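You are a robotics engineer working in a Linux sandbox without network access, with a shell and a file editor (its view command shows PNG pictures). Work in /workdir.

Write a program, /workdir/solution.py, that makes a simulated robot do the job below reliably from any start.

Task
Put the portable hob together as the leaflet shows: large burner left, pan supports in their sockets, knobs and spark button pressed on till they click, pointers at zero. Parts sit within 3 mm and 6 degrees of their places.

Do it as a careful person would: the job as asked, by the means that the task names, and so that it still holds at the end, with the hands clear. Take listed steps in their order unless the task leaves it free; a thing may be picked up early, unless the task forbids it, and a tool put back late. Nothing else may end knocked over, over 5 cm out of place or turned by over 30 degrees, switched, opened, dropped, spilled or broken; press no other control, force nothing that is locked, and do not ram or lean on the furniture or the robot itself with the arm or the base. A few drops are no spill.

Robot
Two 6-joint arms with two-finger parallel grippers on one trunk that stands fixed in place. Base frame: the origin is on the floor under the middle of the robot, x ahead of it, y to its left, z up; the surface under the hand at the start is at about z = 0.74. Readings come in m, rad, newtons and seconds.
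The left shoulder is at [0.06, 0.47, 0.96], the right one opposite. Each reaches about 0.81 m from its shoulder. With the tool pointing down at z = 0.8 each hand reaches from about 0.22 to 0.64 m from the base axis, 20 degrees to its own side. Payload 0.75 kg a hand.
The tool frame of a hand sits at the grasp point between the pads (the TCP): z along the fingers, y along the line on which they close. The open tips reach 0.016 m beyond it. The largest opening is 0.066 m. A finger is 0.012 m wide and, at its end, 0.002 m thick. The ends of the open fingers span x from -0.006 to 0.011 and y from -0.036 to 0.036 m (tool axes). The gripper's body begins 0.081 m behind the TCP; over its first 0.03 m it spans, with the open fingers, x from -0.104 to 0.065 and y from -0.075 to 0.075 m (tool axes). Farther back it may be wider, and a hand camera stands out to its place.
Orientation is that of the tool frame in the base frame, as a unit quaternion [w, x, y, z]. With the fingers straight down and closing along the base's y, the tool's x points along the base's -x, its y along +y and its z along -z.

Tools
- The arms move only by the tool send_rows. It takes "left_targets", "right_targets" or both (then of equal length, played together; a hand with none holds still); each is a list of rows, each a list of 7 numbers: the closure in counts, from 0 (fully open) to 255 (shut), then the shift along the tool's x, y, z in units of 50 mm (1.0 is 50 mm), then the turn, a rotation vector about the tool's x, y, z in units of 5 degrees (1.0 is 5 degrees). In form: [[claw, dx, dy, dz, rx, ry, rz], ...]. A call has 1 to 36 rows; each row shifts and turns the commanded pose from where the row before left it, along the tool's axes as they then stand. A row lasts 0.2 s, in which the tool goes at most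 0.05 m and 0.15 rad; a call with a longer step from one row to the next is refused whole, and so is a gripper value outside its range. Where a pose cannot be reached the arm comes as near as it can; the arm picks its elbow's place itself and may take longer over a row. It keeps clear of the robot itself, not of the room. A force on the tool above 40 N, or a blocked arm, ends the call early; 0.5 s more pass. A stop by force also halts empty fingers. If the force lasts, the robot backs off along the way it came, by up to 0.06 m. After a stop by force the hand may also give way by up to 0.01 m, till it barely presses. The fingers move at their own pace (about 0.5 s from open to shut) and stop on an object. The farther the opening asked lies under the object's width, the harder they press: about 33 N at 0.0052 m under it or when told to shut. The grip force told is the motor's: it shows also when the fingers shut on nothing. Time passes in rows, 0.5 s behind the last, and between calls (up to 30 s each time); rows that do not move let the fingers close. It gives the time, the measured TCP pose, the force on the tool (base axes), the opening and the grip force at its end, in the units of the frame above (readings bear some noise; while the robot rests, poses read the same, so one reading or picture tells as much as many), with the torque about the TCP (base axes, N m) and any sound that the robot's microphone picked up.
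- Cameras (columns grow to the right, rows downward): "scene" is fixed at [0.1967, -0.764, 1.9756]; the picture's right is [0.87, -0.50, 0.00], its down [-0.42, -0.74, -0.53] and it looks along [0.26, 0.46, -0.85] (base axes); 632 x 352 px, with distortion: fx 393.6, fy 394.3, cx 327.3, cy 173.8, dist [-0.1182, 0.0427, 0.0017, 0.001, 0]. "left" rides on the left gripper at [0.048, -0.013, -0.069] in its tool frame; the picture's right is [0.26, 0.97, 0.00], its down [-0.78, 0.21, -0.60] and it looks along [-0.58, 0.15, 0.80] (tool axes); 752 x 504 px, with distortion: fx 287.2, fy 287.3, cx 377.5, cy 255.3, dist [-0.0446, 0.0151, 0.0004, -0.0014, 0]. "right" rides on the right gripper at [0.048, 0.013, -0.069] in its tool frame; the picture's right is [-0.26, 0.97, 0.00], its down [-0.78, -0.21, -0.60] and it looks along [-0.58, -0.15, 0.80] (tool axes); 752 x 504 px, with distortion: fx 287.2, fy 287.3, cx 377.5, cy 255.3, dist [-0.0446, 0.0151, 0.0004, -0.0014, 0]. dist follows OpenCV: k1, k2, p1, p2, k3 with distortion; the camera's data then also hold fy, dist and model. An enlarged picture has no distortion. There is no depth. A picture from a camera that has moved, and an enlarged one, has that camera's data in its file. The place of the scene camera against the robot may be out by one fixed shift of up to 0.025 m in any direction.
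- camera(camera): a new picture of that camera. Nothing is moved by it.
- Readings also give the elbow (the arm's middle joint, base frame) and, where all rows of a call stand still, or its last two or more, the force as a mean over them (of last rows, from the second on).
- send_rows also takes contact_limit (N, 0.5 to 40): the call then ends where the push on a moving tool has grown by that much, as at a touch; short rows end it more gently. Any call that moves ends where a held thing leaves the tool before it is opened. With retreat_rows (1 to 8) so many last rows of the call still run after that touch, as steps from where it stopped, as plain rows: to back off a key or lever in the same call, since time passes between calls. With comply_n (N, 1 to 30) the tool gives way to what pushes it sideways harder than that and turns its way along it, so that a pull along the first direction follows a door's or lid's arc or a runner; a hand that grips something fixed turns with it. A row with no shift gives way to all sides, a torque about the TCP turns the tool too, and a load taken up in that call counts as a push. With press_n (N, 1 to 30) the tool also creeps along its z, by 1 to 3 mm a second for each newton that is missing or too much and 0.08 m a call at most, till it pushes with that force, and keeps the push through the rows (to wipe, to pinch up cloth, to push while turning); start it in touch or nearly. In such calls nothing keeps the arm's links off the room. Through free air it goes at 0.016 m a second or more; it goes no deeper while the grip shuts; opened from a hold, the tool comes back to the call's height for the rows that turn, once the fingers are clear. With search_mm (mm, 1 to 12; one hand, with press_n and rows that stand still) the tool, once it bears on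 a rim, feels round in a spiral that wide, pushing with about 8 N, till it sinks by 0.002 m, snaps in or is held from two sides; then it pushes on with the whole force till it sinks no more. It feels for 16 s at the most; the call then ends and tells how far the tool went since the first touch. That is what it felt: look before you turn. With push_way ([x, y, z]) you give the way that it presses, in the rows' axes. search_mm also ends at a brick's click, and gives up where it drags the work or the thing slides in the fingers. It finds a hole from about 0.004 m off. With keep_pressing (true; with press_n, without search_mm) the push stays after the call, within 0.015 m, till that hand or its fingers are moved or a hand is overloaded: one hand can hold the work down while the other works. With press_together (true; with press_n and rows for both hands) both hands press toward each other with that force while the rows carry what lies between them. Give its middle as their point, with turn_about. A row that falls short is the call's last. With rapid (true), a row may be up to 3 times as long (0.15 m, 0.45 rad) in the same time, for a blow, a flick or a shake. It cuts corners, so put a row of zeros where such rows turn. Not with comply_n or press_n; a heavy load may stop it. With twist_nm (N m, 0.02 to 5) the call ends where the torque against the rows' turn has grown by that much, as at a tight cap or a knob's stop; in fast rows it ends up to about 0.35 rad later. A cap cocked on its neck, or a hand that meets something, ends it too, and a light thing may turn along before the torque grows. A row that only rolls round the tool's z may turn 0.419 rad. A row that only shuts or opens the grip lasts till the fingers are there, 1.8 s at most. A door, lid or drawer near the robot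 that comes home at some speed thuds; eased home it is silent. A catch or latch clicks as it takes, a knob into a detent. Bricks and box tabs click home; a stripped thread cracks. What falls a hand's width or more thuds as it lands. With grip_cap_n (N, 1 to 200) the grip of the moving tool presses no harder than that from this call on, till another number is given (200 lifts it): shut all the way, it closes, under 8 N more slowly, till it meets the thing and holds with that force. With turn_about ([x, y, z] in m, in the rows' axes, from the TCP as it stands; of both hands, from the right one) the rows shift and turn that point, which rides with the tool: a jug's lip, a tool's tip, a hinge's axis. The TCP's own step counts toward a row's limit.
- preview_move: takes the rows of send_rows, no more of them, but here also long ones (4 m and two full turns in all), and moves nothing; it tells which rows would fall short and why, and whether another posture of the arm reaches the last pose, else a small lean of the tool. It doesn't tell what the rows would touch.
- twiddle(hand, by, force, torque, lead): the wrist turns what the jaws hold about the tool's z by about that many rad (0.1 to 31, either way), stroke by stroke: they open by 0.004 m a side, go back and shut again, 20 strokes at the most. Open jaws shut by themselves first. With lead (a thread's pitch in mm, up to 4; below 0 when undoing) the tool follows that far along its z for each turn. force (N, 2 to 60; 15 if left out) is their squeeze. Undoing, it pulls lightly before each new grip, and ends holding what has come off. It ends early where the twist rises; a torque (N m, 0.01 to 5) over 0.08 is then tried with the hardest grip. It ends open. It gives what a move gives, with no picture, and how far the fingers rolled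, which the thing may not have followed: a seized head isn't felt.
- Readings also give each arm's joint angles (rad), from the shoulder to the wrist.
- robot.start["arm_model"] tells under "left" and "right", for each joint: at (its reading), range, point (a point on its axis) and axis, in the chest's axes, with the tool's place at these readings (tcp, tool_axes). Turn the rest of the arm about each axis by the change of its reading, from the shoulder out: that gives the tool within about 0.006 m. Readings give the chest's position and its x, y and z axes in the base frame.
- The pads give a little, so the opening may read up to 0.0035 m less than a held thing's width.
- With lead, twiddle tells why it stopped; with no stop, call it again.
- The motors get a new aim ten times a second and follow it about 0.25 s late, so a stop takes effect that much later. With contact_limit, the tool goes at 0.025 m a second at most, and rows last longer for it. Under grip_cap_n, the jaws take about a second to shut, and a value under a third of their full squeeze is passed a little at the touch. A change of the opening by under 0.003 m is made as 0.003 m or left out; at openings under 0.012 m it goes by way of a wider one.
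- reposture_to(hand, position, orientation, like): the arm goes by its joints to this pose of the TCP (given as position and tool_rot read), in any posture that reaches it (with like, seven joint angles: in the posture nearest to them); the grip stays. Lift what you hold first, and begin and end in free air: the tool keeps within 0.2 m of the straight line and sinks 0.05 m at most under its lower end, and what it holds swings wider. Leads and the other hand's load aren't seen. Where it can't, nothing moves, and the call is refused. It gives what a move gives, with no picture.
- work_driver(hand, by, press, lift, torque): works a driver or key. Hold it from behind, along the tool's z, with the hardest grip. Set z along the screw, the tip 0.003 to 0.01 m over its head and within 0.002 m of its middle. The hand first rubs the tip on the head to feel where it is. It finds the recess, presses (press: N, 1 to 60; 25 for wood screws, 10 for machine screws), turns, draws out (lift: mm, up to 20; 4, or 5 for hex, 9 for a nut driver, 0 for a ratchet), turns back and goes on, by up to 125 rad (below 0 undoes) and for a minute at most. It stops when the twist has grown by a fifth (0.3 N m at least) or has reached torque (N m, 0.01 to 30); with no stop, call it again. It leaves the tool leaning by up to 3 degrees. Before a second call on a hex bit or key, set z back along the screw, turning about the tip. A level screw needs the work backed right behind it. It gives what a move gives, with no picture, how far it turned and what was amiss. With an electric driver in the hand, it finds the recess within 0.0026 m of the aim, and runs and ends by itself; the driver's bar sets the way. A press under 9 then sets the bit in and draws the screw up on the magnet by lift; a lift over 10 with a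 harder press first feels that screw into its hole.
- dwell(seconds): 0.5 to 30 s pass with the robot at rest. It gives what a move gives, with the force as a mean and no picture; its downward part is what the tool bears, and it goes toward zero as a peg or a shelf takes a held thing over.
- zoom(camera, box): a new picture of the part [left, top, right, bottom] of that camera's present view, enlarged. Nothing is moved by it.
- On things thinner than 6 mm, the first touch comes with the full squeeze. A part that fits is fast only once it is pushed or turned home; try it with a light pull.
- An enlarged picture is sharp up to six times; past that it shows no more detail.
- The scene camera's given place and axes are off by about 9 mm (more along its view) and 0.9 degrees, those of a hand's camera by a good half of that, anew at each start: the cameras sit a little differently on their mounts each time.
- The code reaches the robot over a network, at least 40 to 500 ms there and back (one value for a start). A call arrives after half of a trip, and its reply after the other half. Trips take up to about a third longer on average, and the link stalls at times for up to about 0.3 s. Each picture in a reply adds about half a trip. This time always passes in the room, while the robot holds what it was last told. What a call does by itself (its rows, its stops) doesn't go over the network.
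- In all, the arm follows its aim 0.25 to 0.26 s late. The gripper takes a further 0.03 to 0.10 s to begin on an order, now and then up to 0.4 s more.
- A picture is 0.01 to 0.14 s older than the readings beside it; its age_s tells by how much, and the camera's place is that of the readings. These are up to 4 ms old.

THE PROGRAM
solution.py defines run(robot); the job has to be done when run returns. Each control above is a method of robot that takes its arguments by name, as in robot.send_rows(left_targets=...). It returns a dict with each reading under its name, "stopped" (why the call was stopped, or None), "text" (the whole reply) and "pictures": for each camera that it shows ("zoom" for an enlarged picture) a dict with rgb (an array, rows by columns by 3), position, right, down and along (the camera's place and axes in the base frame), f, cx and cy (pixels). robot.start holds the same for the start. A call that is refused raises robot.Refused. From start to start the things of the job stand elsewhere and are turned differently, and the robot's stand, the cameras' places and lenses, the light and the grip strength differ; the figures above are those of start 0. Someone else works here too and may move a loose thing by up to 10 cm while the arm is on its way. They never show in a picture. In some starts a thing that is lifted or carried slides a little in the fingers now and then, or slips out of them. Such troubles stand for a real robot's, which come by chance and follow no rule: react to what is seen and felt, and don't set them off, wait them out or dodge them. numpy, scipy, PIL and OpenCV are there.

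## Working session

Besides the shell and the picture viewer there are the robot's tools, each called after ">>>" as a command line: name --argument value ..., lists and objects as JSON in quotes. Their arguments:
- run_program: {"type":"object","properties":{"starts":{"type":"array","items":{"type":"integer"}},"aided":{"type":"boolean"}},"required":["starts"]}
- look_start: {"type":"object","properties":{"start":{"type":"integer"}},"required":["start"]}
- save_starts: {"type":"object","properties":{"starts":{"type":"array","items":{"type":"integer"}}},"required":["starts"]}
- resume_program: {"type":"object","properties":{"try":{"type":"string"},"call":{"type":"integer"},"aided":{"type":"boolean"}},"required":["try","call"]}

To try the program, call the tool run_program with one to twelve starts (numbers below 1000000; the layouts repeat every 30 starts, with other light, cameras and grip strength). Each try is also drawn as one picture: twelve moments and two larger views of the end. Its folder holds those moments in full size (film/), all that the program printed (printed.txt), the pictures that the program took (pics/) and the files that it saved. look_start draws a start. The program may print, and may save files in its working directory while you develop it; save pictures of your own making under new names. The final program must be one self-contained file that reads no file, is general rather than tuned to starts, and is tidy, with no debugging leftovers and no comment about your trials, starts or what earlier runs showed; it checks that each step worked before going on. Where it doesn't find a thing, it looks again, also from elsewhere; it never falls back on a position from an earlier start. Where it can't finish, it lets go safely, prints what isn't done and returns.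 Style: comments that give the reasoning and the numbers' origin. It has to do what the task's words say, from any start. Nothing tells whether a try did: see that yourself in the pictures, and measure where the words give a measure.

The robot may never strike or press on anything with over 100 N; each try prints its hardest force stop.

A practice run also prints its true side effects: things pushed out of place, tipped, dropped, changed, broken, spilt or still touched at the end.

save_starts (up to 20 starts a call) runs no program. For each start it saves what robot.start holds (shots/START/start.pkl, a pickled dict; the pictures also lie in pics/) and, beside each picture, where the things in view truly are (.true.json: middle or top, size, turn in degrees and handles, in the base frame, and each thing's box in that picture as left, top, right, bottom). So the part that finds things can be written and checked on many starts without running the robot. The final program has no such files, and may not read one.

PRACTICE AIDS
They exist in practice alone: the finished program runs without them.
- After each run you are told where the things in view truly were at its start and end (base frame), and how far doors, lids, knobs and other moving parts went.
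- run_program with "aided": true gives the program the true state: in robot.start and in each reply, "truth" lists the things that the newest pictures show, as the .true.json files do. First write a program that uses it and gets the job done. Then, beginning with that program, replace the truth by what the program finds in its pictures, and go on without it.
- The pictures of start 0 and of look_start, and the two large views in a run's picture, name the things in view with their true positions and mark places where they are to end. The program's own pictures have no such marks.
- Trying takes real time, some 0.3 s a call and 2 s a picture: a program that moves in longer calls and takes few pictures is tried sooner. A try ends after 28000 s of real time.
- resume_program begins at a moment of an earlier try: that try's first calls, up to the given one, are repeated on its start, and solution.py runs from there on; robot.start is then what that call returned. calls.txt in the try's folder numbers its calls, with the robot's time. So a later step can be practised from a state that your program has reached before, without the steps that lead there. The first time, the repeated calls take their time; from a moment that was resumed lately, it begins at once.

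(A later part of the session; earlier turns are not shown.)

>>> run_program --starts '[112,113,114,115,116,117,118,119,120,121,122,123]'

```text
start 112: the program ran to its end; ended at 910 s after 408 calls; force stops 0; side effects: none; picture: runs/028_start112/film.png
truly, at the start (base frame, m): portable hob middle [0.555, -0.107, 0.776], turned -88.0 degrees; drip liner middle [0.46, 0.28, 0.755], turned -89.0 degrees; large burner head middle [0.577, 0.157, 0.765], turned -89.0 degrees; large flame ring middle [0.567, -0.358, 0.756], turned -90.0 degrees; large burner cap middle [0.479, -0.358, 0.754], turned -90.0 degrees; pan support middle [0.442, -0.482, 0.779], turned -90.0 degrees; drip liner middle [0.62, 0.283, 0.755], turned -89.0 degrees; small burner head middle [0.662, 0.158, 0.765], turned -89.0 degrees; small flame ring middle [0.402, -0.358, 0.756], turned -90.0 degrees; small burner cap middle [0.649, -0.358, 0.754], turned -90.0 degrees; pan support middle [0.612, -0.482, 0.779], turned -90.0 degrees; hob knob middle [0.502, 0.151, 0.761], turned -64.0 degrees; hob knob middle [0.407, 0.149, 0.761], turned -129.0 degrees; spark button middle [0.454, 0.19, 0.757], turned -179.0 degrees; drip liner board middle [0.541, 0.237, 0.752], turned -89.0 degrees
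truly, at the end (base frame, m): portable hob middle [0.555, -0.107, 0.776], turned -88.0 degrees; drip liner middle [0.578, -0.017, 0.804], turned -66.0 degrees; large burner head middle [0.578, -0.016, 0.814], turned -59.0 degrees; large flame ring middle [0.578, -0.016, 0.833], turned -109.0 degrees; large burner cap middle [0.579, -0.016, 0.842], turned -147.0 degrees; pan support middle [0.584, -0.196, 0.828], turned 2.0 degrees; drip liner middle [0.583, -0.195, 0.804], turned -88.0 degrees; small burner head middle [0.583, -0.196, 0.814], turned -139.0 degrees; small flame ring middle [0.584, -0.196, 0.833], turned -169.0 degrees; small burner cap middle [0.584, -0.196, 0.842], turned -95.0 degrees; pan support middle [0.577, -0.017, 0.828], turned -88.0 degrees; hob knob middle [0.458, -0.021, 0.812], turned -88.0 degrees; hob knob middle [0.464, -0.201, 0.812], turned -87.0 degrees; spark button middle [0.461, -0.111, 0.808], turned -130.0 degrees; pan support board middle [0.527, -0.44, 0.744], turned -90.0 degrees; drip liner board middle [0.542, 0.236, 0.752], turned -89.0 degrees
left drip liner: it is not where it was expected
The hob is put together.

start 113: the program ran to its end; ended at 973 s after 425 calls; force stops 0; side effects: none; picture: runs/028_start113/film.png
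truly, at the start (base frame, m): portable hob middle [0.547, -0.105, 0.776], turned -90.0 degrees; drip liner middle [0.467, 0.314, 0.755], turned -96.0 degrees; large burner head middle [0.568, 0.177, 0.765], turned -96.0 degrees; large flame ring middle [0.567, -0.358, 0.756], turned -90.0 degrees; large burner cap middle [0.479, -0.358, 0.754], turned -90.0 degrees; pan support middle [0.442, -0.482, 0.779], turned -90.0 degrees; drip liner middle [0.626, 0.296, 0.755], turned -96.0 degrees; small burner head middle [0.652, 0.167, 0.765], turned -96.0 degrees; small flame ring middle [0.402, -0.358, 0.756], turned -90.0 degrees; small burner cap middle [0.649, -0.358, 0.754], turned -90.0 degrees; pan support middle [0.612, -0.482, 0.779], turned -90.0 degrees; hob knob middle [0.492, 0.18, 0.761], turned -71.0 degrees; hob knob middle [0.398, 0.19, 0.761], turned -136.0 degrees; spark button middle [0.45, 0.225, 0.757], turned 174.0 degrees; pan support board middle [0.527, -0.44, 0.744], turned -90.0 degrees; drip liner board middle [0.542, 0.26, 0.752], turned -96.0 degrees
truly, at the end (base frame, m): portable hob middle [0.547, -0.105, 0.776], turned -90.0 degrees; drip liner middle [0.572, -0.194, 0.804], turned -65.0 degrees; large burner head middle [0.574, -0.016, 0.814], turned -55.0 degrees; large flame ring middle [0.574, -0.016, 0.833], turned -115.0 degrees; large burner cap middle [0.574, -0.016, 0.842], turned 126.0 degrees; pan support middle [0.573, -0.196, 0.828], turned 0.0 degrees; drip liner middle [0.573, -0.015, 0.804], turned -95.0 degrees; small burner head middle [0.573, -0.195, 0.814], turned -160.0 degrees; small flame ring middle [0.573, -0.196, 0.833], turned -4.0 degrees; small burner cap middle [0.573, -0.196, 0.842], turned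 -78.0 degrees; pan support middle [0.573, -0.016, 0.828], turned -90.0 degrees; hob knob middle [0.453, -0.195, 0.812], turned -90.0 degrees; hob knob middle [0.453, -0.015, 0.812], turned -90.0 degrees; spark button middle [0.453, -0.105, 0.808], turned -132.0 degrees; pan support board middle [0.527, -0.44, 0.744], turned -90.0 degrees; drip liner board middle [0.541, 0.26, 0.752], turned -96.0 degrees
small burner cap: it is not where it was expected
The hob is put together.

start 114: the program ran to its end; ended at 879 s after 387 calls; force stops 0; side effects: none; picture: runs/028_start114/film.png
truly, at the start (base frame, m): portable hob middle [0.547, -0.105, 0.776], turned -90.0 degrees; drip liner middle [0.457, 0.298, 0.755], turned -80.0 degrees; large burner head middle [0.591, 0.194, 0.765], turned -80.0 degrees; large flame ring middle [0.573, -0.356, 0.756], turned -89.0 degrees; large burner cap middle [0.485, -0.358, 0.754], turned -89.0 degrees; pan support middle [0.451, -0.483, 0.779], turned -89.0 degrees; drip liner middle [0.615, 0.325, 0.755], turned -80.0 degrees; small burner head middle [0.675, 0.208, 0.765], turned -80.0 degrees; small flame ring middle [0.408, -0.36, 0.756], turned -89.0 degrees; small burner cap middle [0.655, -0.354, 0.754], turned -89.0 degrees; pan support middle [0.621, -0.479, 0.779], turned -89.0 degrees; hob knob middle [0.518, 0.177, 0.761], turned -55.0 degrees; hob knob middle [0.424, 0.161, 0.761], turned -120.0 degrees; spark button middle [0.464, 0.208, 0.757], turned -170.0 degrees; drip liner board middle [0.543, 0.267, 0.752], turned -80.0 degrees
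truly, at the end (base frame, m): portable hob middle [0.547, -0.105, 0.776], turned -90.0 degrees; drip liner middle [0.573, -0.194, 0.804], turned -31.0 degrees; large burner head middle [0.574, -0.015, 0.814], turned -54.0 degrees; large flame ring middle [0.574, -0.015, 0.833], turned -112.0 degrees; large burner cap middle [0.573, -0.016, 0.842], turned -144.0 degrees; pan support middle [0.573, -0.195, 0.828], turned 0.0 degrees; drip liner middle [0.573, -0.016, 0.804], turned -78.0 degrees; small burner head middle [0.572, -0.196, 0.814], turned -80.0 degrees; small flame ring middle [0.573, -0.196, 0.833], turned -28.0 degrees; small burner cap middle [0.573, -0.196, 0.842], turned -59.0 degrees; pan support middle [0.574, -0.015, 0.828], turned -90.0 degrees; hob knob middle [0.453, -0.195, 0.812], turned -90.0 degrees; hob knob middle [0.453, -0.015, 0.812], turned -91.0 degrees; spark button middle [0.453, -0.105, 0.808], turned 92.0 degrees; pan support board middle [0.535, -0.439, 0.744], turned -89.0 degrees; drip liner board middle [0.544, 0.267, 0.752], turned -80.0 degrees
The hob is put together.

start 115: the program ran to its end; ended at 1048 s after 365 calls; force stops 0; side effects: none; picture: runs/028_start115/film.png
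truly, at the start (base frame, m): portable hob middle [0.547, -0.105, 0.776], turned -90.0 degrees; drip liner middle [0.467, 0.286, 0.755], turned -88.0 degrees; large burner head middle [0.587, 0.165, 0.765], turned -88.0 degrees; large flame ring middle [0.55, -0.358, 0.756], turned -88.0 degrees; large burner cap middle [0.462, -0.361, 0.754], turned -88.0 degrees; pan support middle [0.428, -0.486, 0.779], turned -88.0 degrees; drip liner middle [0.627, 0.291, 0.755], turned -88.0 degrees; small burner head middle [0.672, 0.168, 0.765], turned -88.0 degrees; small flame ring middle [0.385, -0.363, 0.756], turned -88.0 degrees; small burner cap middle [0.631, -0.355, 0.754], turned -88.0 degrees; pan support middle [0.598, -0.48, 0.779], turned -88.0 degrees; hob knob middle [0.512, 0.157, 0.761], turned -63.0 degrees; hob knob middle [0.417, 0.154, 0.761], turned -128.0 degrees; spark button middle [0.463, 0.195, 0.757], turned -178.0 degrees; pan support board middle [0.512, -0.441, 0.744], turned -88.0 degrees; drip liner board middle [0.549, 0.243, 0.752], turned -88.0 degrees
truly, at the end (base frame, m): portable hob middle [0.547, -0.105, 0.776], turned -90.0 degrees; drip liner middle [0.572, -0.195, 0.804], turned -53.0 degrees; large burner head middle [0.651, 0.169, 0.773], turned -91.0 degrees; large flame ring middle [0.55, -0.358, 0.756], turned -88.0 degrees; large burner cap middle [0.462, -0.361, 0.754], turned -88.0 degrees; pan support middle [0.428, -0.486, 0.779], turned -88.0 degrees; drip liner middle [0.574, -0.015, 0.804], turned -87.0 degrees; small burner head middle [0.573, -0.195, 0.814], turned -91.0 degrees; small flame ring middle [0.385, -0.363, 0.756], turned -88.0 degrees; small burner cap middle [0.631, -0.355, 0.754], turned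 -88.0 degrees; pan support middle [0.598, -0.48, 0.779], turned -88.0 degrees; hob knob middle [0.511, 0.157, 0.761], turned -63.0 degrees; hob knob middle [0.416, 0.154, 0.761], turned -128.0 degrees; spark button middle [0.463, 0.196, 0.757], turned -178.0 degrees; pan support board middle [0.512, -0.441, 0.744], turned -88.0 degrees; drip liner board middle [0.549, 0.244, 0.752], turned -88.0 degrees
large burner head: stopped in row 5 (left hand): the held thing left the tool; the commanded pose is now the measured one
Giving up: the large burner head could not be fitted
Not fitted: large burner head, large flame ring, small flame ring, large burner cap, small burner cap, left pan support, right pan support, right knob, spark button, left knob

start 116: the program ran to its end; ended at 919 s after 408 calls; force stops 0; side effects: none; picture: runs/028_start116/film.png
truly, at the start (base frame, m): portable hob middle [0.547, -0.105, 0.776], turned -90.0 degrees; drip liner middle [0.452, 0.295, 0.755], turned -78.0 degrees; large burner head middle [0.591, 0.197, 0.765], turned -78.0 degrees; large flame ring middle [0.582, -0.365, 0.756], turned -93.0 degrees; large burner cap middle [0.494, -0.361, 0.754], turned -93.0 degrees; pan support middle [0.451, -0.483, 0.779], turned -93.0 degrees; drip liner middle [0.608, 0.329, 0.755], turned -78.0 degrees; small burner head middle [0.674, 0.215, 0.765], turned -78.0 degrees; small flame ring middle [0.417, -0.358, 0.756], turned -93.0 degrees; small burner cap middle [0.664, -0.369, 0.754], turned -93.0 degrees; pan support middle [0.621, -0.491, 0.779], turned -93.0 degrees; hob knob middle [0.519, 0.176, 0.761], turned -53.0 degrees; hob knob middle [0.426, 0.156, 0.761], turned -118.0 degrees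; spark button middle [0.464, 0.205, 0.757], turned -168.0 degrees
truly, at the end (base frame, m): portable hob middle [0.547, -0.105, 0.776], turned -90.0 degrees; drip liner middle [0.573, -0.195, 0.804], turned -74.0 degrees; large burner head middle [0.573, -0.015, 0.814], turned -48.0 degrees; large flame ring middle [0.573, -0.016, 0.833], turned -118.0 degrees; large burner cap middle [0.573, -0.015, 0.842], turned -133.0 degrees; pan support middle [0.573, -0.195, 0.828], turned 0.0 degrees; drip liner middle [0.573, -0.015, 0.804], turned -79.0 degrees; small burner head middle [0.572, -0.195, 0.814], turned -98.0 degrees; small flame ring middle [0.572, -0.194, 0.833], turned -172.0 degrees; small burner cap middle [0.572, -0.194, 0.842], turned -91.0 degrees; pan support middle [0.573, -0.015, 0.828], turned -90.0 degrees; hob knob middle [0.453, -0.015, 0.812], turned -90.0 degrees; hob knob middle [0.452, -0.195, 0.812], turned -90.0 degrees; spark button middle [0.453, -0.105, 0.808], turned -121.0 degrees; pan support board middle [0.538, -0.445, 0.744], turned -93.0 degrees; drip liner board middle [0.54, 0.268, 0.752], turned -78.0 degrees
The hob is put together.

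start 117: the program ran to its end; ended at 895 s after 430 calls; force stops 0; side effects: none; picture: runs/028_start117/film.png
truly, at the start (base frame, m): portable hob middle [0.565, -0.105, 0.776], turned -92.0 degrees; drip liner middle [0.448, 0.281, 0.755], turned -82.0 degrees; large burner head middle [0.578, 0.173, 0.765], turned -82.0 degrees; large flame ring middle [0.567, -0.358, 0.756], turned -90.0 degrees; large burner cap middle [0.479, -0.358, 0.754], turned -90.0 degrees; pan support middle [0.442, -0.482, 0.779], turned -90.0 degrees; drip liner middle [0.606, 0.303, 0.755], turned -82.0 degrees; small burner head middle [0.663, 0.184, 0.765], turned -82.0 degrees; small flame ring middle [0.402, -0.358, 0.756], turned -90.0 degrees; small burner cap middle [0.649, -0.358, 0.754], turned -90.0 degrees; pan support middle [0.612, -0.482, 0.779], turned -90.0 degrees; hob knob middle [0.505, 0.158, 0.761], turned -57.0 degrees; hob knob middle [0.411, 0.145, 0.761], turned -122.0 degrees; spark button middle [0.452, 0.191, 0.757], turned -172.0 degrees; pan support board middle [0.527, -0.44, 0.744], turned -90.0 degrees; drip liner board middle [0.533, 0.247, 0.752], turned -82.0 degrees
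truly, at the end (base frame, m): portable hob middle [0.565, -0.105, 0.776], turned -92.0 degrees; drip liner middle [0.587, -0.195, 0.804], turned -149.0 degrees; large burner head middle [0.594, -0.016, 0.814], turned -55.0 degrees; large flame ring middle [0.594, -0.017, 0.833], turned -117.0 degrees; large burner cap middle [0.595, -0.017, 0.842], turned -152.0 degrees; pan support middle [0.587, -0.195, 0.828], turned 178.0 degrees; drip liner middle [0.595, -0.017, 0.804], turned -76.0 degrees; small burner head middle [0.588, -0.196, 0.814], turned -95.0 degrees; small flame ring middle [0.588, -0.196, 0.833], turned -28.0 degrees; small burner cap middle [0.588, -0.196, 0.842], turned -72.0 degrees; pan support middle [0.595, -0.015, 0.828], turned -92.0 degrees; hob knob middle [0.467, -0.191, 0.812], turned -92.0 degrees; hob knob middle [0.475, -0.011, 0.812], turned -93.0 degrees; spark button middle [0.471, -0.101, 0.808], turned -115.0 degrees; pan support board middle [0.527, -0.44, 0.744], turned -90.0 degrees; drip liner board middle [0.532, 0.248, 0.752], turned -82.0 degrees
The hob is put together.

start 118: the program ran to its end; ended at 974 s after 401 calls; force stops 0; side effects: none; picture: runs/028_start118/film.png
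truly, at the start (base frame, m): portable hob middle [0.537, -0.101, 0.776], turned -90.0 degrees; drip liner middle [0.481, 0.287, 0.755], turned -93.0 degrees; large burner head middle [0.589, 0.156, 0.765], turned -93.0 degrees; large flame ring middle [0.563, -0.355, 0.756], turned -88.0 degrees; large burner cap middle [0.475, -0.358, 0.754], turned -88.0 degrees; pan support middle [0.442, -0.483, 0.779], turned -88.0 degrees; drip liner middle [0.641, 0.278, 0.755], turned -93.0 degrees; small burner head middle [0.674, 0.151, 0.765], turned -93.0 degrees; small flame ring middle [0.398, -0.361, 0.756], turned -88.0 degrees; small burner cap middle [0.645, -0.353, 0.754], turned -88.0 degrees; pan support middle [0.612, -0.478, 0.779], turned -88.0 degrees; hob knob middle [0.513, 0.155, 0.761], turned -68.0 degrees; hob knob middle [0.419, 0.161, 0.761], turned -133.0 degrees; spark button middle [0.468, 0.198, 0.757], turned 177.0 degrees; drip liner board middle [0.558, 0.238, 0.752], turned -93.0 degrees
truly, at the end (base frame, m): portable hob middle [0.537, -0.101, 0.776], turned -90.0 degrees; drip liner middle [0.563, -0.01, 0.804], turned -67.0 degrees; large burner head middle [0.563, -0.012, 0.814], turned -53.0 degrees; large flame ring middle [0.563, -0.012, 0.833], turned -114.0 degrees; large burner cap middle [0.562, -0.012, 0.842], turned -148.0 degrees; pan support middle [0.563, -0.192, 0.828], turned 0.0 degrees; drip liner middle [0.565, -0.191, 0.804], turned -133.0 degrees; small burner head middle [0.563, -0.191, 0.814], turned -99.0 degrees; small flame ring middle [0.563, -0.191, 0.833], turned -22.0 degrees; small burner cap middle [0.562, -0.191, 0.842], turned -63.0 degrees; pan support middle [0.562, -0.011, 0.828], turned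 -90.0 degrees; hob knob middle [0.443, -0.012, 0.812], turned -90.0 degrees; hob knob middle [0.444, -0.192, 0.812], turned -89.0 degrees; spark button middle [0.443, -0.102, 0.808], turned -170.0 degrees; pan support board middle [0.526, -0.439, 0.744], turned -88.0 degrees; drip liner board middle [0.558, 0.238, 0.752], turned -93.0 degrees
spark button: it is not where it was expected
The hob is put together.

start 119: the program ran to its end; ended at 1040 s after 431 calls; force stops 0; side effects: none; picture: runs/028_start119/film.png
truly, at the start (base frame, m): portable hob middle [0.535, -0.099, 0.776], turned -91.0 degrees; drip liner middle [0.46, 0.292, 0.755], turned -93.0 degrees; large burner head middle [0.569, 0.161, 0.765], turned -93.0 degrees; large flame ring middle [0.571, -0.359, 0.756], turned -91.0 degrees; large burner cap middle [0.483, -0.357, 0.754], turned -91.0 degrees; pan support middle [0.444, -0.48, 0.779], turned -91.0 degrees; drip liner middle [0.62, 0.283, 0.755], turned -93.0 degrees; small burner head middle [0.654, 0.157, 0.765], turned -93.0 degrees; small flame ring middle [0.406, -0.355, 0.756], turned -91.0 degrees; small burner cap middle [0.653, -0.36, 0.754], turned -91.0 degrees; pan support middle [0.614, -0.484, 0.779], turned -91.0 degrees; hob knob middle [0.494, 0.16, 0.761], turned -68.0 degrees; hob knob middle [0.399, 0.164, 0.761], turned -133.0 degrees; spark button middle [0.448, 0.202, 0.757], turned 177.0 degrees; drip liner board middle [0.538, 0.243, 0.752], turned -93.0 degrees
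truly, at the end (base frame, m): portable hob middle [0.535, -0.099, 0.776], turned -91.0 degrees; drip liner middle [0.559, -0.189, 0.804], turned -41.0 degrees; large burner head middle [0.563, -0.01, 0.814], turned -57.0 degrees; large flame ring middle [0.563, -0.01, 0.833], turned -109.0 degrees; large burner cap middle [0.564, -0.01, 0.842], turned 132.0 degrees; pan support middle [0.563, -0.01, 0.828], turned 89.0 degrees; drip liner middle [0.564, -0.01, 0.804], turned -94.0 degrees; small burner head middle [0.558, -0.189, 0.814], turned -147.0 degrees; small flame ring middle [0.558, -0.189, 0.833], turned 6.0 degrees; small burner cap middle [0.558, -0.189, 0.842], turned -78.0 degrees; pan support middle [0.559, -0.189, 0.828], turned -91.0 degrees; hob knob middle [0.439, -0.187, 0.812], turned -91.0 degrees; hob knob middle [0.443, -0.007, 0.812], turned -91.0 degrees; spark button middle [0.441, -0.097, 0.808], turned 84.0 degrees; pan support board middle [0.529, -0.44, 0.744], turned -91.0 degrees; drip liner board middle [0.538, 0.243, 0.752], turned -93.0 degrees
small burner head: stopped in row 7 (right hand): the held thing left the tool; the commanded pose is now the measured one
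right pan support: stopped in row 5 (right hand): the held thing left the tool; the commanded pose is now the measured one
The hob is put together.

start 120: the program ran to its end; ended at 901 s after 402 calls; force stops 0; side effects: none; picture: runs/028_start120/film.png
truly, at the start (base frame, m): portable hob middle [0.561, -0.106, 0.776], turned -87.0 degrees; drip liner middle [0.457, 0.29, 0.755], turned -89.0 degrees; large burner head middle [0.575, 0.168, 0.765], turned -89.0 degrees; large flame ring middle [0.567, -0.358, 0.756], turned -90.0 degrees; large burner cap middle [0.479, -0.358, 0.754], turned -90.0 degrees; pan support middle [0.442, -0.482, 0.779], turned -90.0 degrees; drip liner middle [0.617, 0.294, 0.755], turned -89.0 degrees; small burner head middle [0.66, 0.17, 0.765], turned -89.0 degrees; small flame ring middle [0.402, -0.358, 0.756], turned -90.0 degrees; small burner cap middle [0.649, -0.358, 0.754], turned -90.0 degrees; pan support middle [0.612, -0.482, 0.779], turned -90.0 degrees; hob knob middle [0.5, 0.161, 0.761], turned -64.0 degrees; hob knob middle [0.405, 0.159, 0.761], turned -129.0 degrees; spark button middle [0.452, 0.2, 0.757], turned -179.0 degrees; drip liner board middle [0.538, 0.247, 0.752], turned -89.0 degrees; pan support board middle [0.527, -0.44, 0.744], turned -90.0 degrees
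truly, at the end (base frame, m): portable hob middle [0.561, -0.105, 0.776], turned -87.0 degrees; drip liner middle [0.592, -0.195, 0.804], turned 174.0 degrees; large burner head middle [0.583, -0.014, 0.814], turned -56.0 degrees; large flame ring middle [0.583, -0.014, 0.833], turned -117.0 degrees; large burner cap middle [0.584, -0.014, 0.842], turned -24.0 degrees; pan support middle [0.591, -0.194, 0.828], turned -177.0 degrees; drip liner middle [0.584, -0.014, 0.804], turned -86.0 degrees; small burner head middle [0.591, -0.195, 0.814], turned -101.0 degrees; small flame ring middle [0.59, -0.195, 0.833], turned 168.0 degrees; small burner cap middle [0.59, -0.195, 0.842], turned -67.0 degrees; pan support middle [0.582, -0.015, 0.828], turned -87.0 degrees; hob knob middle [0.471, -0.2, 0.812], turned -87.0 degrees; hob knob middle [0.463, -0.02, 0.812], turned -87.0 degrees; spark button middle [0.467, -0.11, 0.808], turned -123.0 degrees; pan support board middle [0.527, -0.44, 0.744], turned -90.0 degrees; drip liner board middle [0.537, 0.248, 0.752], turned -89.0 degrees
large burner cap: it is not where it was expected
The hob is put together.

start 121: the program ran to its end; ended at 856 s after 392 calls; force stops 0; side effects: none; picture: runs/028_start121/film.png
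truly, at the start (base frame, m): portable hob middle [0.526, -0.107, 0.776], turned -92.0 degrees; drip liner middle [0.468, 0.318, 0.755], turned -90.0 degrees; large burner head middle [0.584, 0.194, 0.765], turned -90.0 degrees; large flame ring middle [0.567, -0.358, 0.756], turned -90.0 degrees; large burner cap middle [0.479, -0.358, 0.754], turned -90.0 degrees; pan support middle [0.442, -0.482, 0.779], turned -90.0 degrees; drip liner middle [0.628, 0.319, 0.755], turned -90.0 degrees; small burner head middle [0.669, 0.194, 0.765], turned -90.0 degrees; small flame ring middle [0.402, -0.358, 0.756], turned -90.0 degrees; small burner cap middle [0.649, -0.358, 0.754], turned -90.0 degrees; pan support middle [0.612, -0.482, 0.779], turned -90.0 degrees; hob knob middle [0.509, 0.188, 0.761], turned -65.0 degrees; hob knob middle [0.414, 0.188, 0.761], turned -130.0 degrees; spark button middle [0.461, 0.228, 0.757], turned -180.0 degrees; pan support board middle [0.527, -0.44, 0.744], turned -90.0 degrees; drip liner board middle [0.548, 0.274, 0.752], turned -90.0 degrees
truly, at the end (base frame, m): portable hob middle [0.526, -0.107, 0.776], turned -92.0 degrees; drip liner middle [0.549, -0.197, 0.804], turned -43.0 degrees; large burner head middle [0.555, -0.018, 0.814], turned -57.0 degrees; large flame ring middle [0.556, -0.019, 0.833], turned -112.0 degrees; large burner cap middle [0.555, -0.018, 0.842], turned -142.0 degrees; pan support middle [0.549, -0.197, 0.828], turned -2.0 degrees; drip liner middle [0.556, -0.018, 0.804], turned -96.0 degrees; small burner head middle [0.548, -0.198, 0.814], turned -148.0 degrees; small flame ring middle [0.548, -0.198, 0.833], turned -178.0 degrees; small burner cap middle [0.548, -0.199, 0.842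], turned -72.0 degrees; pan support middle [0.556, -0.017, 0.828], turned -2.0 degrees; hob knob middle [0.435, -0.013, 0.812], turned -92.0 degrees; hob knob middle [0.429, -0.193, 0.812], turned -92.0 degrees; spark button middle [0.432, -0.103, 0.808], turned -135.0 degrees; pan support board middle [0.527, -0.44, 0.744], turned -90.0 degrees; drip liner board middle [0.549, 0.274, 0.752], turned -90.0 degrees
The hob is put together.

start 122: the program ran to its end; ended at 791 s after 394 calls; force stops 0; side effects: none; picture: runs/028_start122/film.png
truly, at the start (base frame, m): portable hob middle [0.558, -0.109, 0.776], turned -89.0 degrees; drip liner middle [0.459, 0.292, 0.755], turned -86.0 degrees; large burner head middle [0.582, 0.175, 0.765], turned -86.0 degrees; large flame ring middle [0.567, -0.358, 0.756], turned -90.0 degrees; large burner cap middle [0.479, -0.358, 0.754], turned -90.0 degrees; pan support middle [0.442, -0.482, 0.779], turned -90.0 degrees; drip liner middle [0.619, 0.302, 0.755], turned -86.0 degrees; small burner head middle [0.667, 0.18, 0.765], turned -86.0 degrees; small flame ring middle [0.402, -0.358, 0.756], turned -90.0 degrees; small burner cap middle [0.649, -0.358, 0.754], turned -90.0 degrees; pan support middle [0.612, -0.482, 0.779], turned -90.0 degrees; hob knob middle [0.507, 0.165, 0.761], turned -61.0 degrees; hob knob middle [0.412, 0.159, 0.761], turned -126.0 degrees; spark button middle [0.457, 0.202, 0.757], turned -176.0 degrees; drip liner board middle [0.542, 0.252, 0.752], turned -86.0 degrees
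truly, at the end (base frame, m): portable hob middle [0.558, -0.109, 0.776], turned -89.0 degrees; drip liner middle [0.587, -0.198, 0.804], turned -36.0 degrees; large burner head middle [0.583, -0.018, 0.814], turned -48.0 degrees; large flame ring middle [0.583, -0.019, 0.833], turned -114.0 degrees; large burner cap middle [0.583, -0.019, 0.842], turned -148.0 degrees; pan support middle [0.586, -0.199, 0.828], turned -89.0 degrees; drip liner middle [0.584, -0.019, 0.804], turned -84.0 degrees; small burner head middle [0.586, -0.198, 0.814], turned -130.0 degrees; small flame ring middle [0.585, -0.198, 0.833], turned 172.0 degrees; small burner cap middle [0.585, -0.199, 0.842], turned -69.0 degrees; pan support middle [0.584, -0.018, 0.828], turned -89.0 degrees; hob knob middle [0.466, -0.2, 0.812], turned -88.0 degrees; hob knob middle [0.463, -0.02, 0.812], turned -90.0 degrees; spark button middle [0.464, -0.11, 0.808], turned -122.0 degrees; pan support board middle [0.527, -0.44, 0.744], turned -90.0 degrees; drip liner board middle [0.542, 0.252, 0.752], turned -86.0 degrees
The hob is put together.

start 123: the program ran to its end; ended at 841 s after 416 calls; force stops 0; side effects: none; picture: runs/028_start123/film.png
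truly, at the start (base frame, m): portable hob middle [0.572, -0.106, 0.776], turned -88.0 degrees; drip liner middle [0.472, 0.306, 0.755], turned -87.0 degrees; large burner head middle [0.593, 0.187, 0.765], turned -87.0 degrees; large flame ring middle [0.567, -0.358, 0.756], turned -90.0 degrees; large burner cap middle [0.479, -0.358, 0.754], turned -90.0 degrees; pan support middle [0.442, -0.482, 0.779], turned -90.0 degrees; drip liner middle [0.632, 0.314, 0.755], turned -87.0 degrees; small burner head middle [0.678, 0.191, 0.765], turned -87.0 degrees; small flame ring middle [0.402, -0.358, 0.756], turned -90.0 degrees; small burner cap middle [0.649, -0.358, 0.754], turned -90.0 degrees; pan support middle [0.612, -0.482, 0.779], turned -90.0 degrees; hob knob middle [0.519, 0.179, 0.761], turned -62.0 degrees; hob knob middle [0.424, 0.174, 0.761], turned -127.0 degrees; spark button middle [0.469, 0.216, 0.757], turned -177.0 degrees; drip liner board middle [0.554, 0.265, 0.752], turned -87.0 degrees
truly, at the end (base frame, m): portable hob middle [0.572, -0.106, 0.776], turned -88.0 degrees; drip liner middle [0.602, -0.195, 0.804], turned -45.0 degrees; large burner head middle [0.595, -0.015, 0.814], turned -55.0 degrees; pan support middle [0.601, -0.195, 0.828], turned -178.0 degrees; drip liner middle [0.595, -0.016, 0.804], turned -80.0 degrees; small burner head middle [0.601, -0.195, 0.814], turned -99.0 degrees; small flame ring middle [0.601, -0.196, 0.833], turned -18.0 degrees; small burner cap middle [0.601, -0.196, 0.842], turned -73.0 degrees; pan support middle [0.595, -0.015, 0.828], turned -88.0 degrees; hob knob middle [0.481, -0.2, 0.812], turned -88.0 degrees; hob knob middle [0.475, -0.02, 0.812], turned -88.0 degrees; spark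 button middle [0.478, -0.11, 0.808], turned -127.0 degrees; pan support board middle [0.527, -0.44, 0.744], turned -90.0 degrees; drip liner board middle [0.554, 0.266, 0.752], turned -87.0 degrees
large flame ring: stopped in row 7 (right hand): the held thing left the tool; the commanded pose is now the measured one
The hob is put together.
```

```bash
cd /workdir && cat runs/028_start115/printed.txt; echo; wc -l runs/028_start115/calls.txt; sed -n '100,365p' runs/028_start115/calls.txt | cut -c1-170 | head -150; cat zseq.py; cat endpics.py
```

```text
large burner head: stopped in row 5 (left hand): the held thing left the tool; the commanded pose is now the measured one
Giving up: the large burner head could not be fitted
Not fitted: large burner head, large flame ring, small flame ring, large burner cap, small burner cap, left pan support, right pan support, right knob, spark button, left knob

365 runs/028_start115/calls.txt
100 266.9 s send_rows
101 267.1 s zoom
102 270.0 s send_rows
103 270.2 s zoom
104 272.7 s send_rows
105 275.2 s send_rows
106 275.4 s zoom
107 286.8 s send_rows
108 289.1 s send_rows
109 289.3 s zoom
110 291.2 s send_rows
111 291.4 s zoom
112 293.7 s send_rows
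113 295.4 s send_rows
114 297.8 s send_rows
115 300.9 s send_rows
116 301.1 s zoom
117 303.6 s send_rows
118 303.8 s zoom
119 306.0 s send_rows
120 306.2 s zoom
121 309.5 s send_rows
122 309.7 s zoom
123 312.4 s send_rows
124 312.6 s zoom
125 315.0 s send_rows
126 317.3 s send_rows
127 326.4 s send_rows
128 327.9 s send_rows
129 333.6 s send_rows
130 333.8 s zoom
131 335.8 s send_rows
132 336.0 s zoom
133 338.5 s send_rows
134 340.2 s send_rows
135 342.3 s send_rows
136 345.1 s send_rows
137 345.4 s zoom
138 347.6 s send_rows
139 347.8 s zoom
140 350.0 s send_rows
141 350.2 s zoom
142 353.4 s send_rows
143 353.6 s zoom
144 356.3 s send_rows
145 356.5 s zoom
146 359.1 s send_rows
147 361.4 s send_rows
148 361.6 s zoom
149 369.2 s send_rows
150 374.4 s send_rows
151 374.6 s zoom
152 376.6 s send_rows
153 376.8 s zoom
154 379.2 s send_rows
155 381.6 s send_rows
156 383.3 s send_rows
157 385.6 s send_rows
158 388.1 s send_rows
159 389.0 s reposture_to
160 390.9 s send_rows
161 393.2 s send_rows
162 395.4 s send_rows
163 395.6 s zoom
164 396.7 s zoom
165 402.7 s send_rows
166 402.9 s zoom
167 404.6 s zoom
168 413.1 s send_rows
169 413.3 s zoom
170 414.9 s zoom
171 422.0 s send_rows
172 422.2 s zoom
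173 423.1 s zoom
174 430.1 s send_rows
175 430.3 s zoom
176 431.4 s zoom
177 437.6 s send_rows
178 437.8 s zoom
179 439.4 s zoom
180 445.7 s send_rows
181 445.9 s zoom
182 447.3 s zoom
183 455.0 s send_rows
184 455.2 s zoom
185 456.5 s zoom
186 463.5 s send_rows
187 463.7 s zoom
188 465.0 s zoom
189 471.9 s send_rows
190 472.1 s zoom
191 472.9 s zoom
192 479.3 s send_rows
193 479.5 s zoom
194 480.6 s zoom
195 491.1 s send_rows
196 494.9 s send_rows
197 495.1 s zoom
198 496.6 s zoom
199 507.1 s send_rows
200 510.3 s send_rows
201 510.4 s zoom
202 511.9 s zoom
203 520.3 s send_rows
204 520.5 s zoom
205 521.7 s zoom
206 530.3 s send_rows
207 530.5 s zoom
208 531.8 s zoom
209 540.8 s send_rows
210 541.0 s zoom
211 542.8 s zoom
212 551.9 s send_rows
213 552.1 s zoom
214 553.4 s zoom
215 562.8 s send_rows
216 563.0 s zoom
217 564.3 s zoom
218 571.5 s send_rows
219 571.7 s zoom
220 573.2 s zoom
221 580.7 s send_rows
222 580.9 s zoom
223 582.0 s zoom
224 592.6 s send_rows
225 596.1 s send_rows
226 596.3 s zoom
227 597.6 s zoom
228 608.0 s send_rows
229 610.7 s send_rows
230 610.9 s zoom
231 612.2 s zoom
232 620.7 s send_rows
233 625.1 s send_rows
234 625.3 s zoom
235 627.0 s zoom
236 638.5 s send_rows
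237 642.5 s send_rows
238 642.6 s zoom
239 643.8 s zoom
240 651.6 s send_rows
241 651.9 s zoom
242 653.0 s zoom
243 661.7 s send_rows
244 661.9 s zoom
245 663.0 s zoom
246 672.0 s send_rows
247 672.2 s zoom
248 673.4 s zoom
249 680.5 s send_rows
"""python seq.py RUN cols scale a b [step]: the zoom pictures with call numbers a..b"""
import sys,glob,cv2,numpy as np
r,cols,k,a,b=sys.argv[1],int(sys.argv[2]),float(sys.argv[3]),int(sys.argv[4]),int(sys.argv[5])
fs=sorted(glob.glob('/workdir/runs/%s/pics/*_zoom.png'%r),key=lambda f:int(f.split('/')[-1].split('_')[0]))
cs=[l.split() for l in open('/workdir/runs/%s/calls.txt'%r) if 'zoom' in l]; ims=[]
for c,f in zip(cs,fs):
    if a<=int(c[0])<=b:
        im=cv2.resize(cv2.imread(f),(int(752*k),int(504*k)),interpolation=cv2.INTER_AREA); im=(255*(im/255.)**.8).astype(np.uint8); cv2.putText(im,c[0]+' '+c[1]+'s',(4,16),0,.5,(0,255,255),1,cv2.LINE_AA); ims.append(im)
ims+=[ims[0]*0]*(-len(ims)%cols)
cv2.imwrite('/workdir/v/m.png',np.vstack([np.hstack(ims[i:i+cols]) for i in range(0,len(ims),cols)]))
import sys,glob,cv2,numpy as np
rows=[]
for r in sys.argv[1:]:
    fs=sorted(glob.glob('/workdir/runs/%s/pics/*_zoom.png'%r),key=lambda f:int(f.split('/')[-1].split('_')[0])); ims=[]
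    for f in (fs[-7],fs[-6],fs[-5],fs[-3]):
        im=cv2.resize(cv2.imread(f),None,fx=.5,fy=.5,interpolation=cv2.INTER_AREA); im=(255*(im/255.)**.8).astype(np.uint8); cv2.putText(im,r[-3:]+'/'+f.split('/')[-1][:3],(4,16),0,.5,(0,255,255),1,cv2.LINE_AA); ims.append(im)
    rows.append(np.hstack(ims))
cv2.imwrite('/workdir/v/m.png',np.vstack(rows))
```

View /workdir/runs/028_start115/film.png

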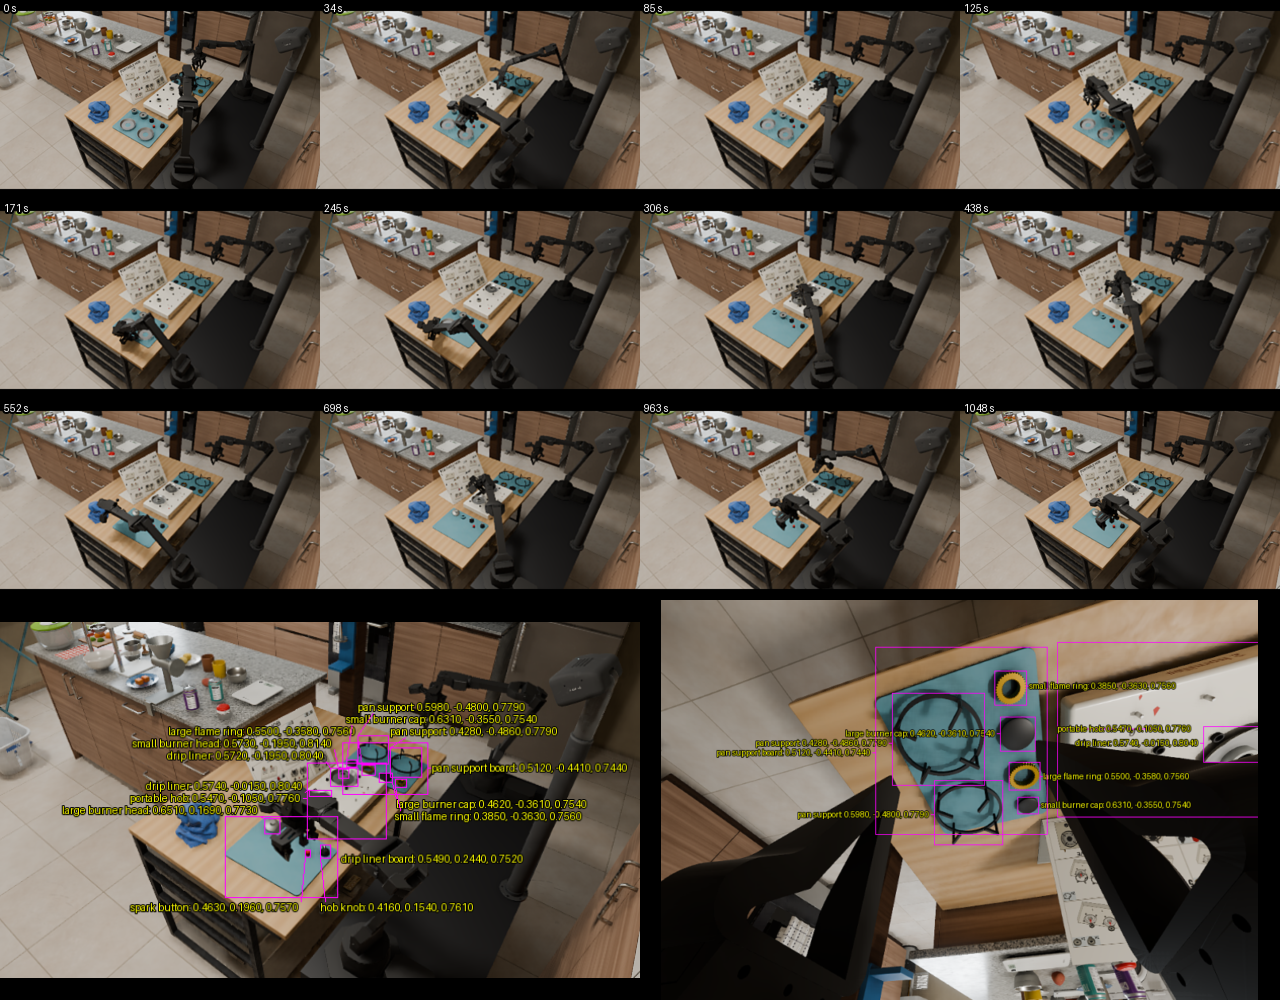

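View /workdir/runs/028_start123/film.png

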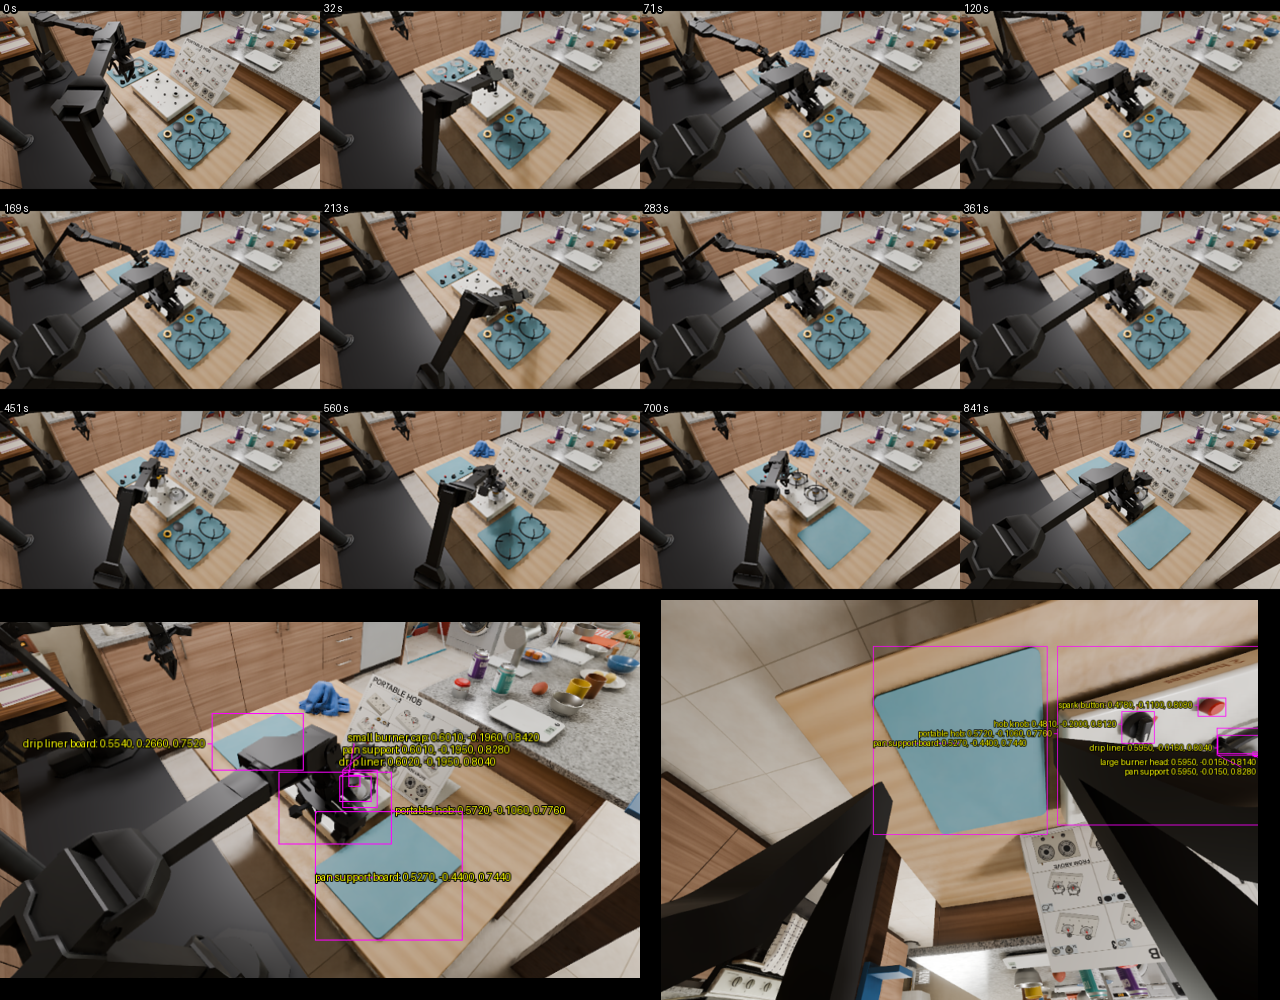

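```bash
cd /workdir && python zseq.py 028_start115 4 0.5 145 200 && cp v/m.png v/m115.png && python endpics.py 028_start123 028_start119 && cp v/m.png v/m123.png
```

```text
(no output)
```

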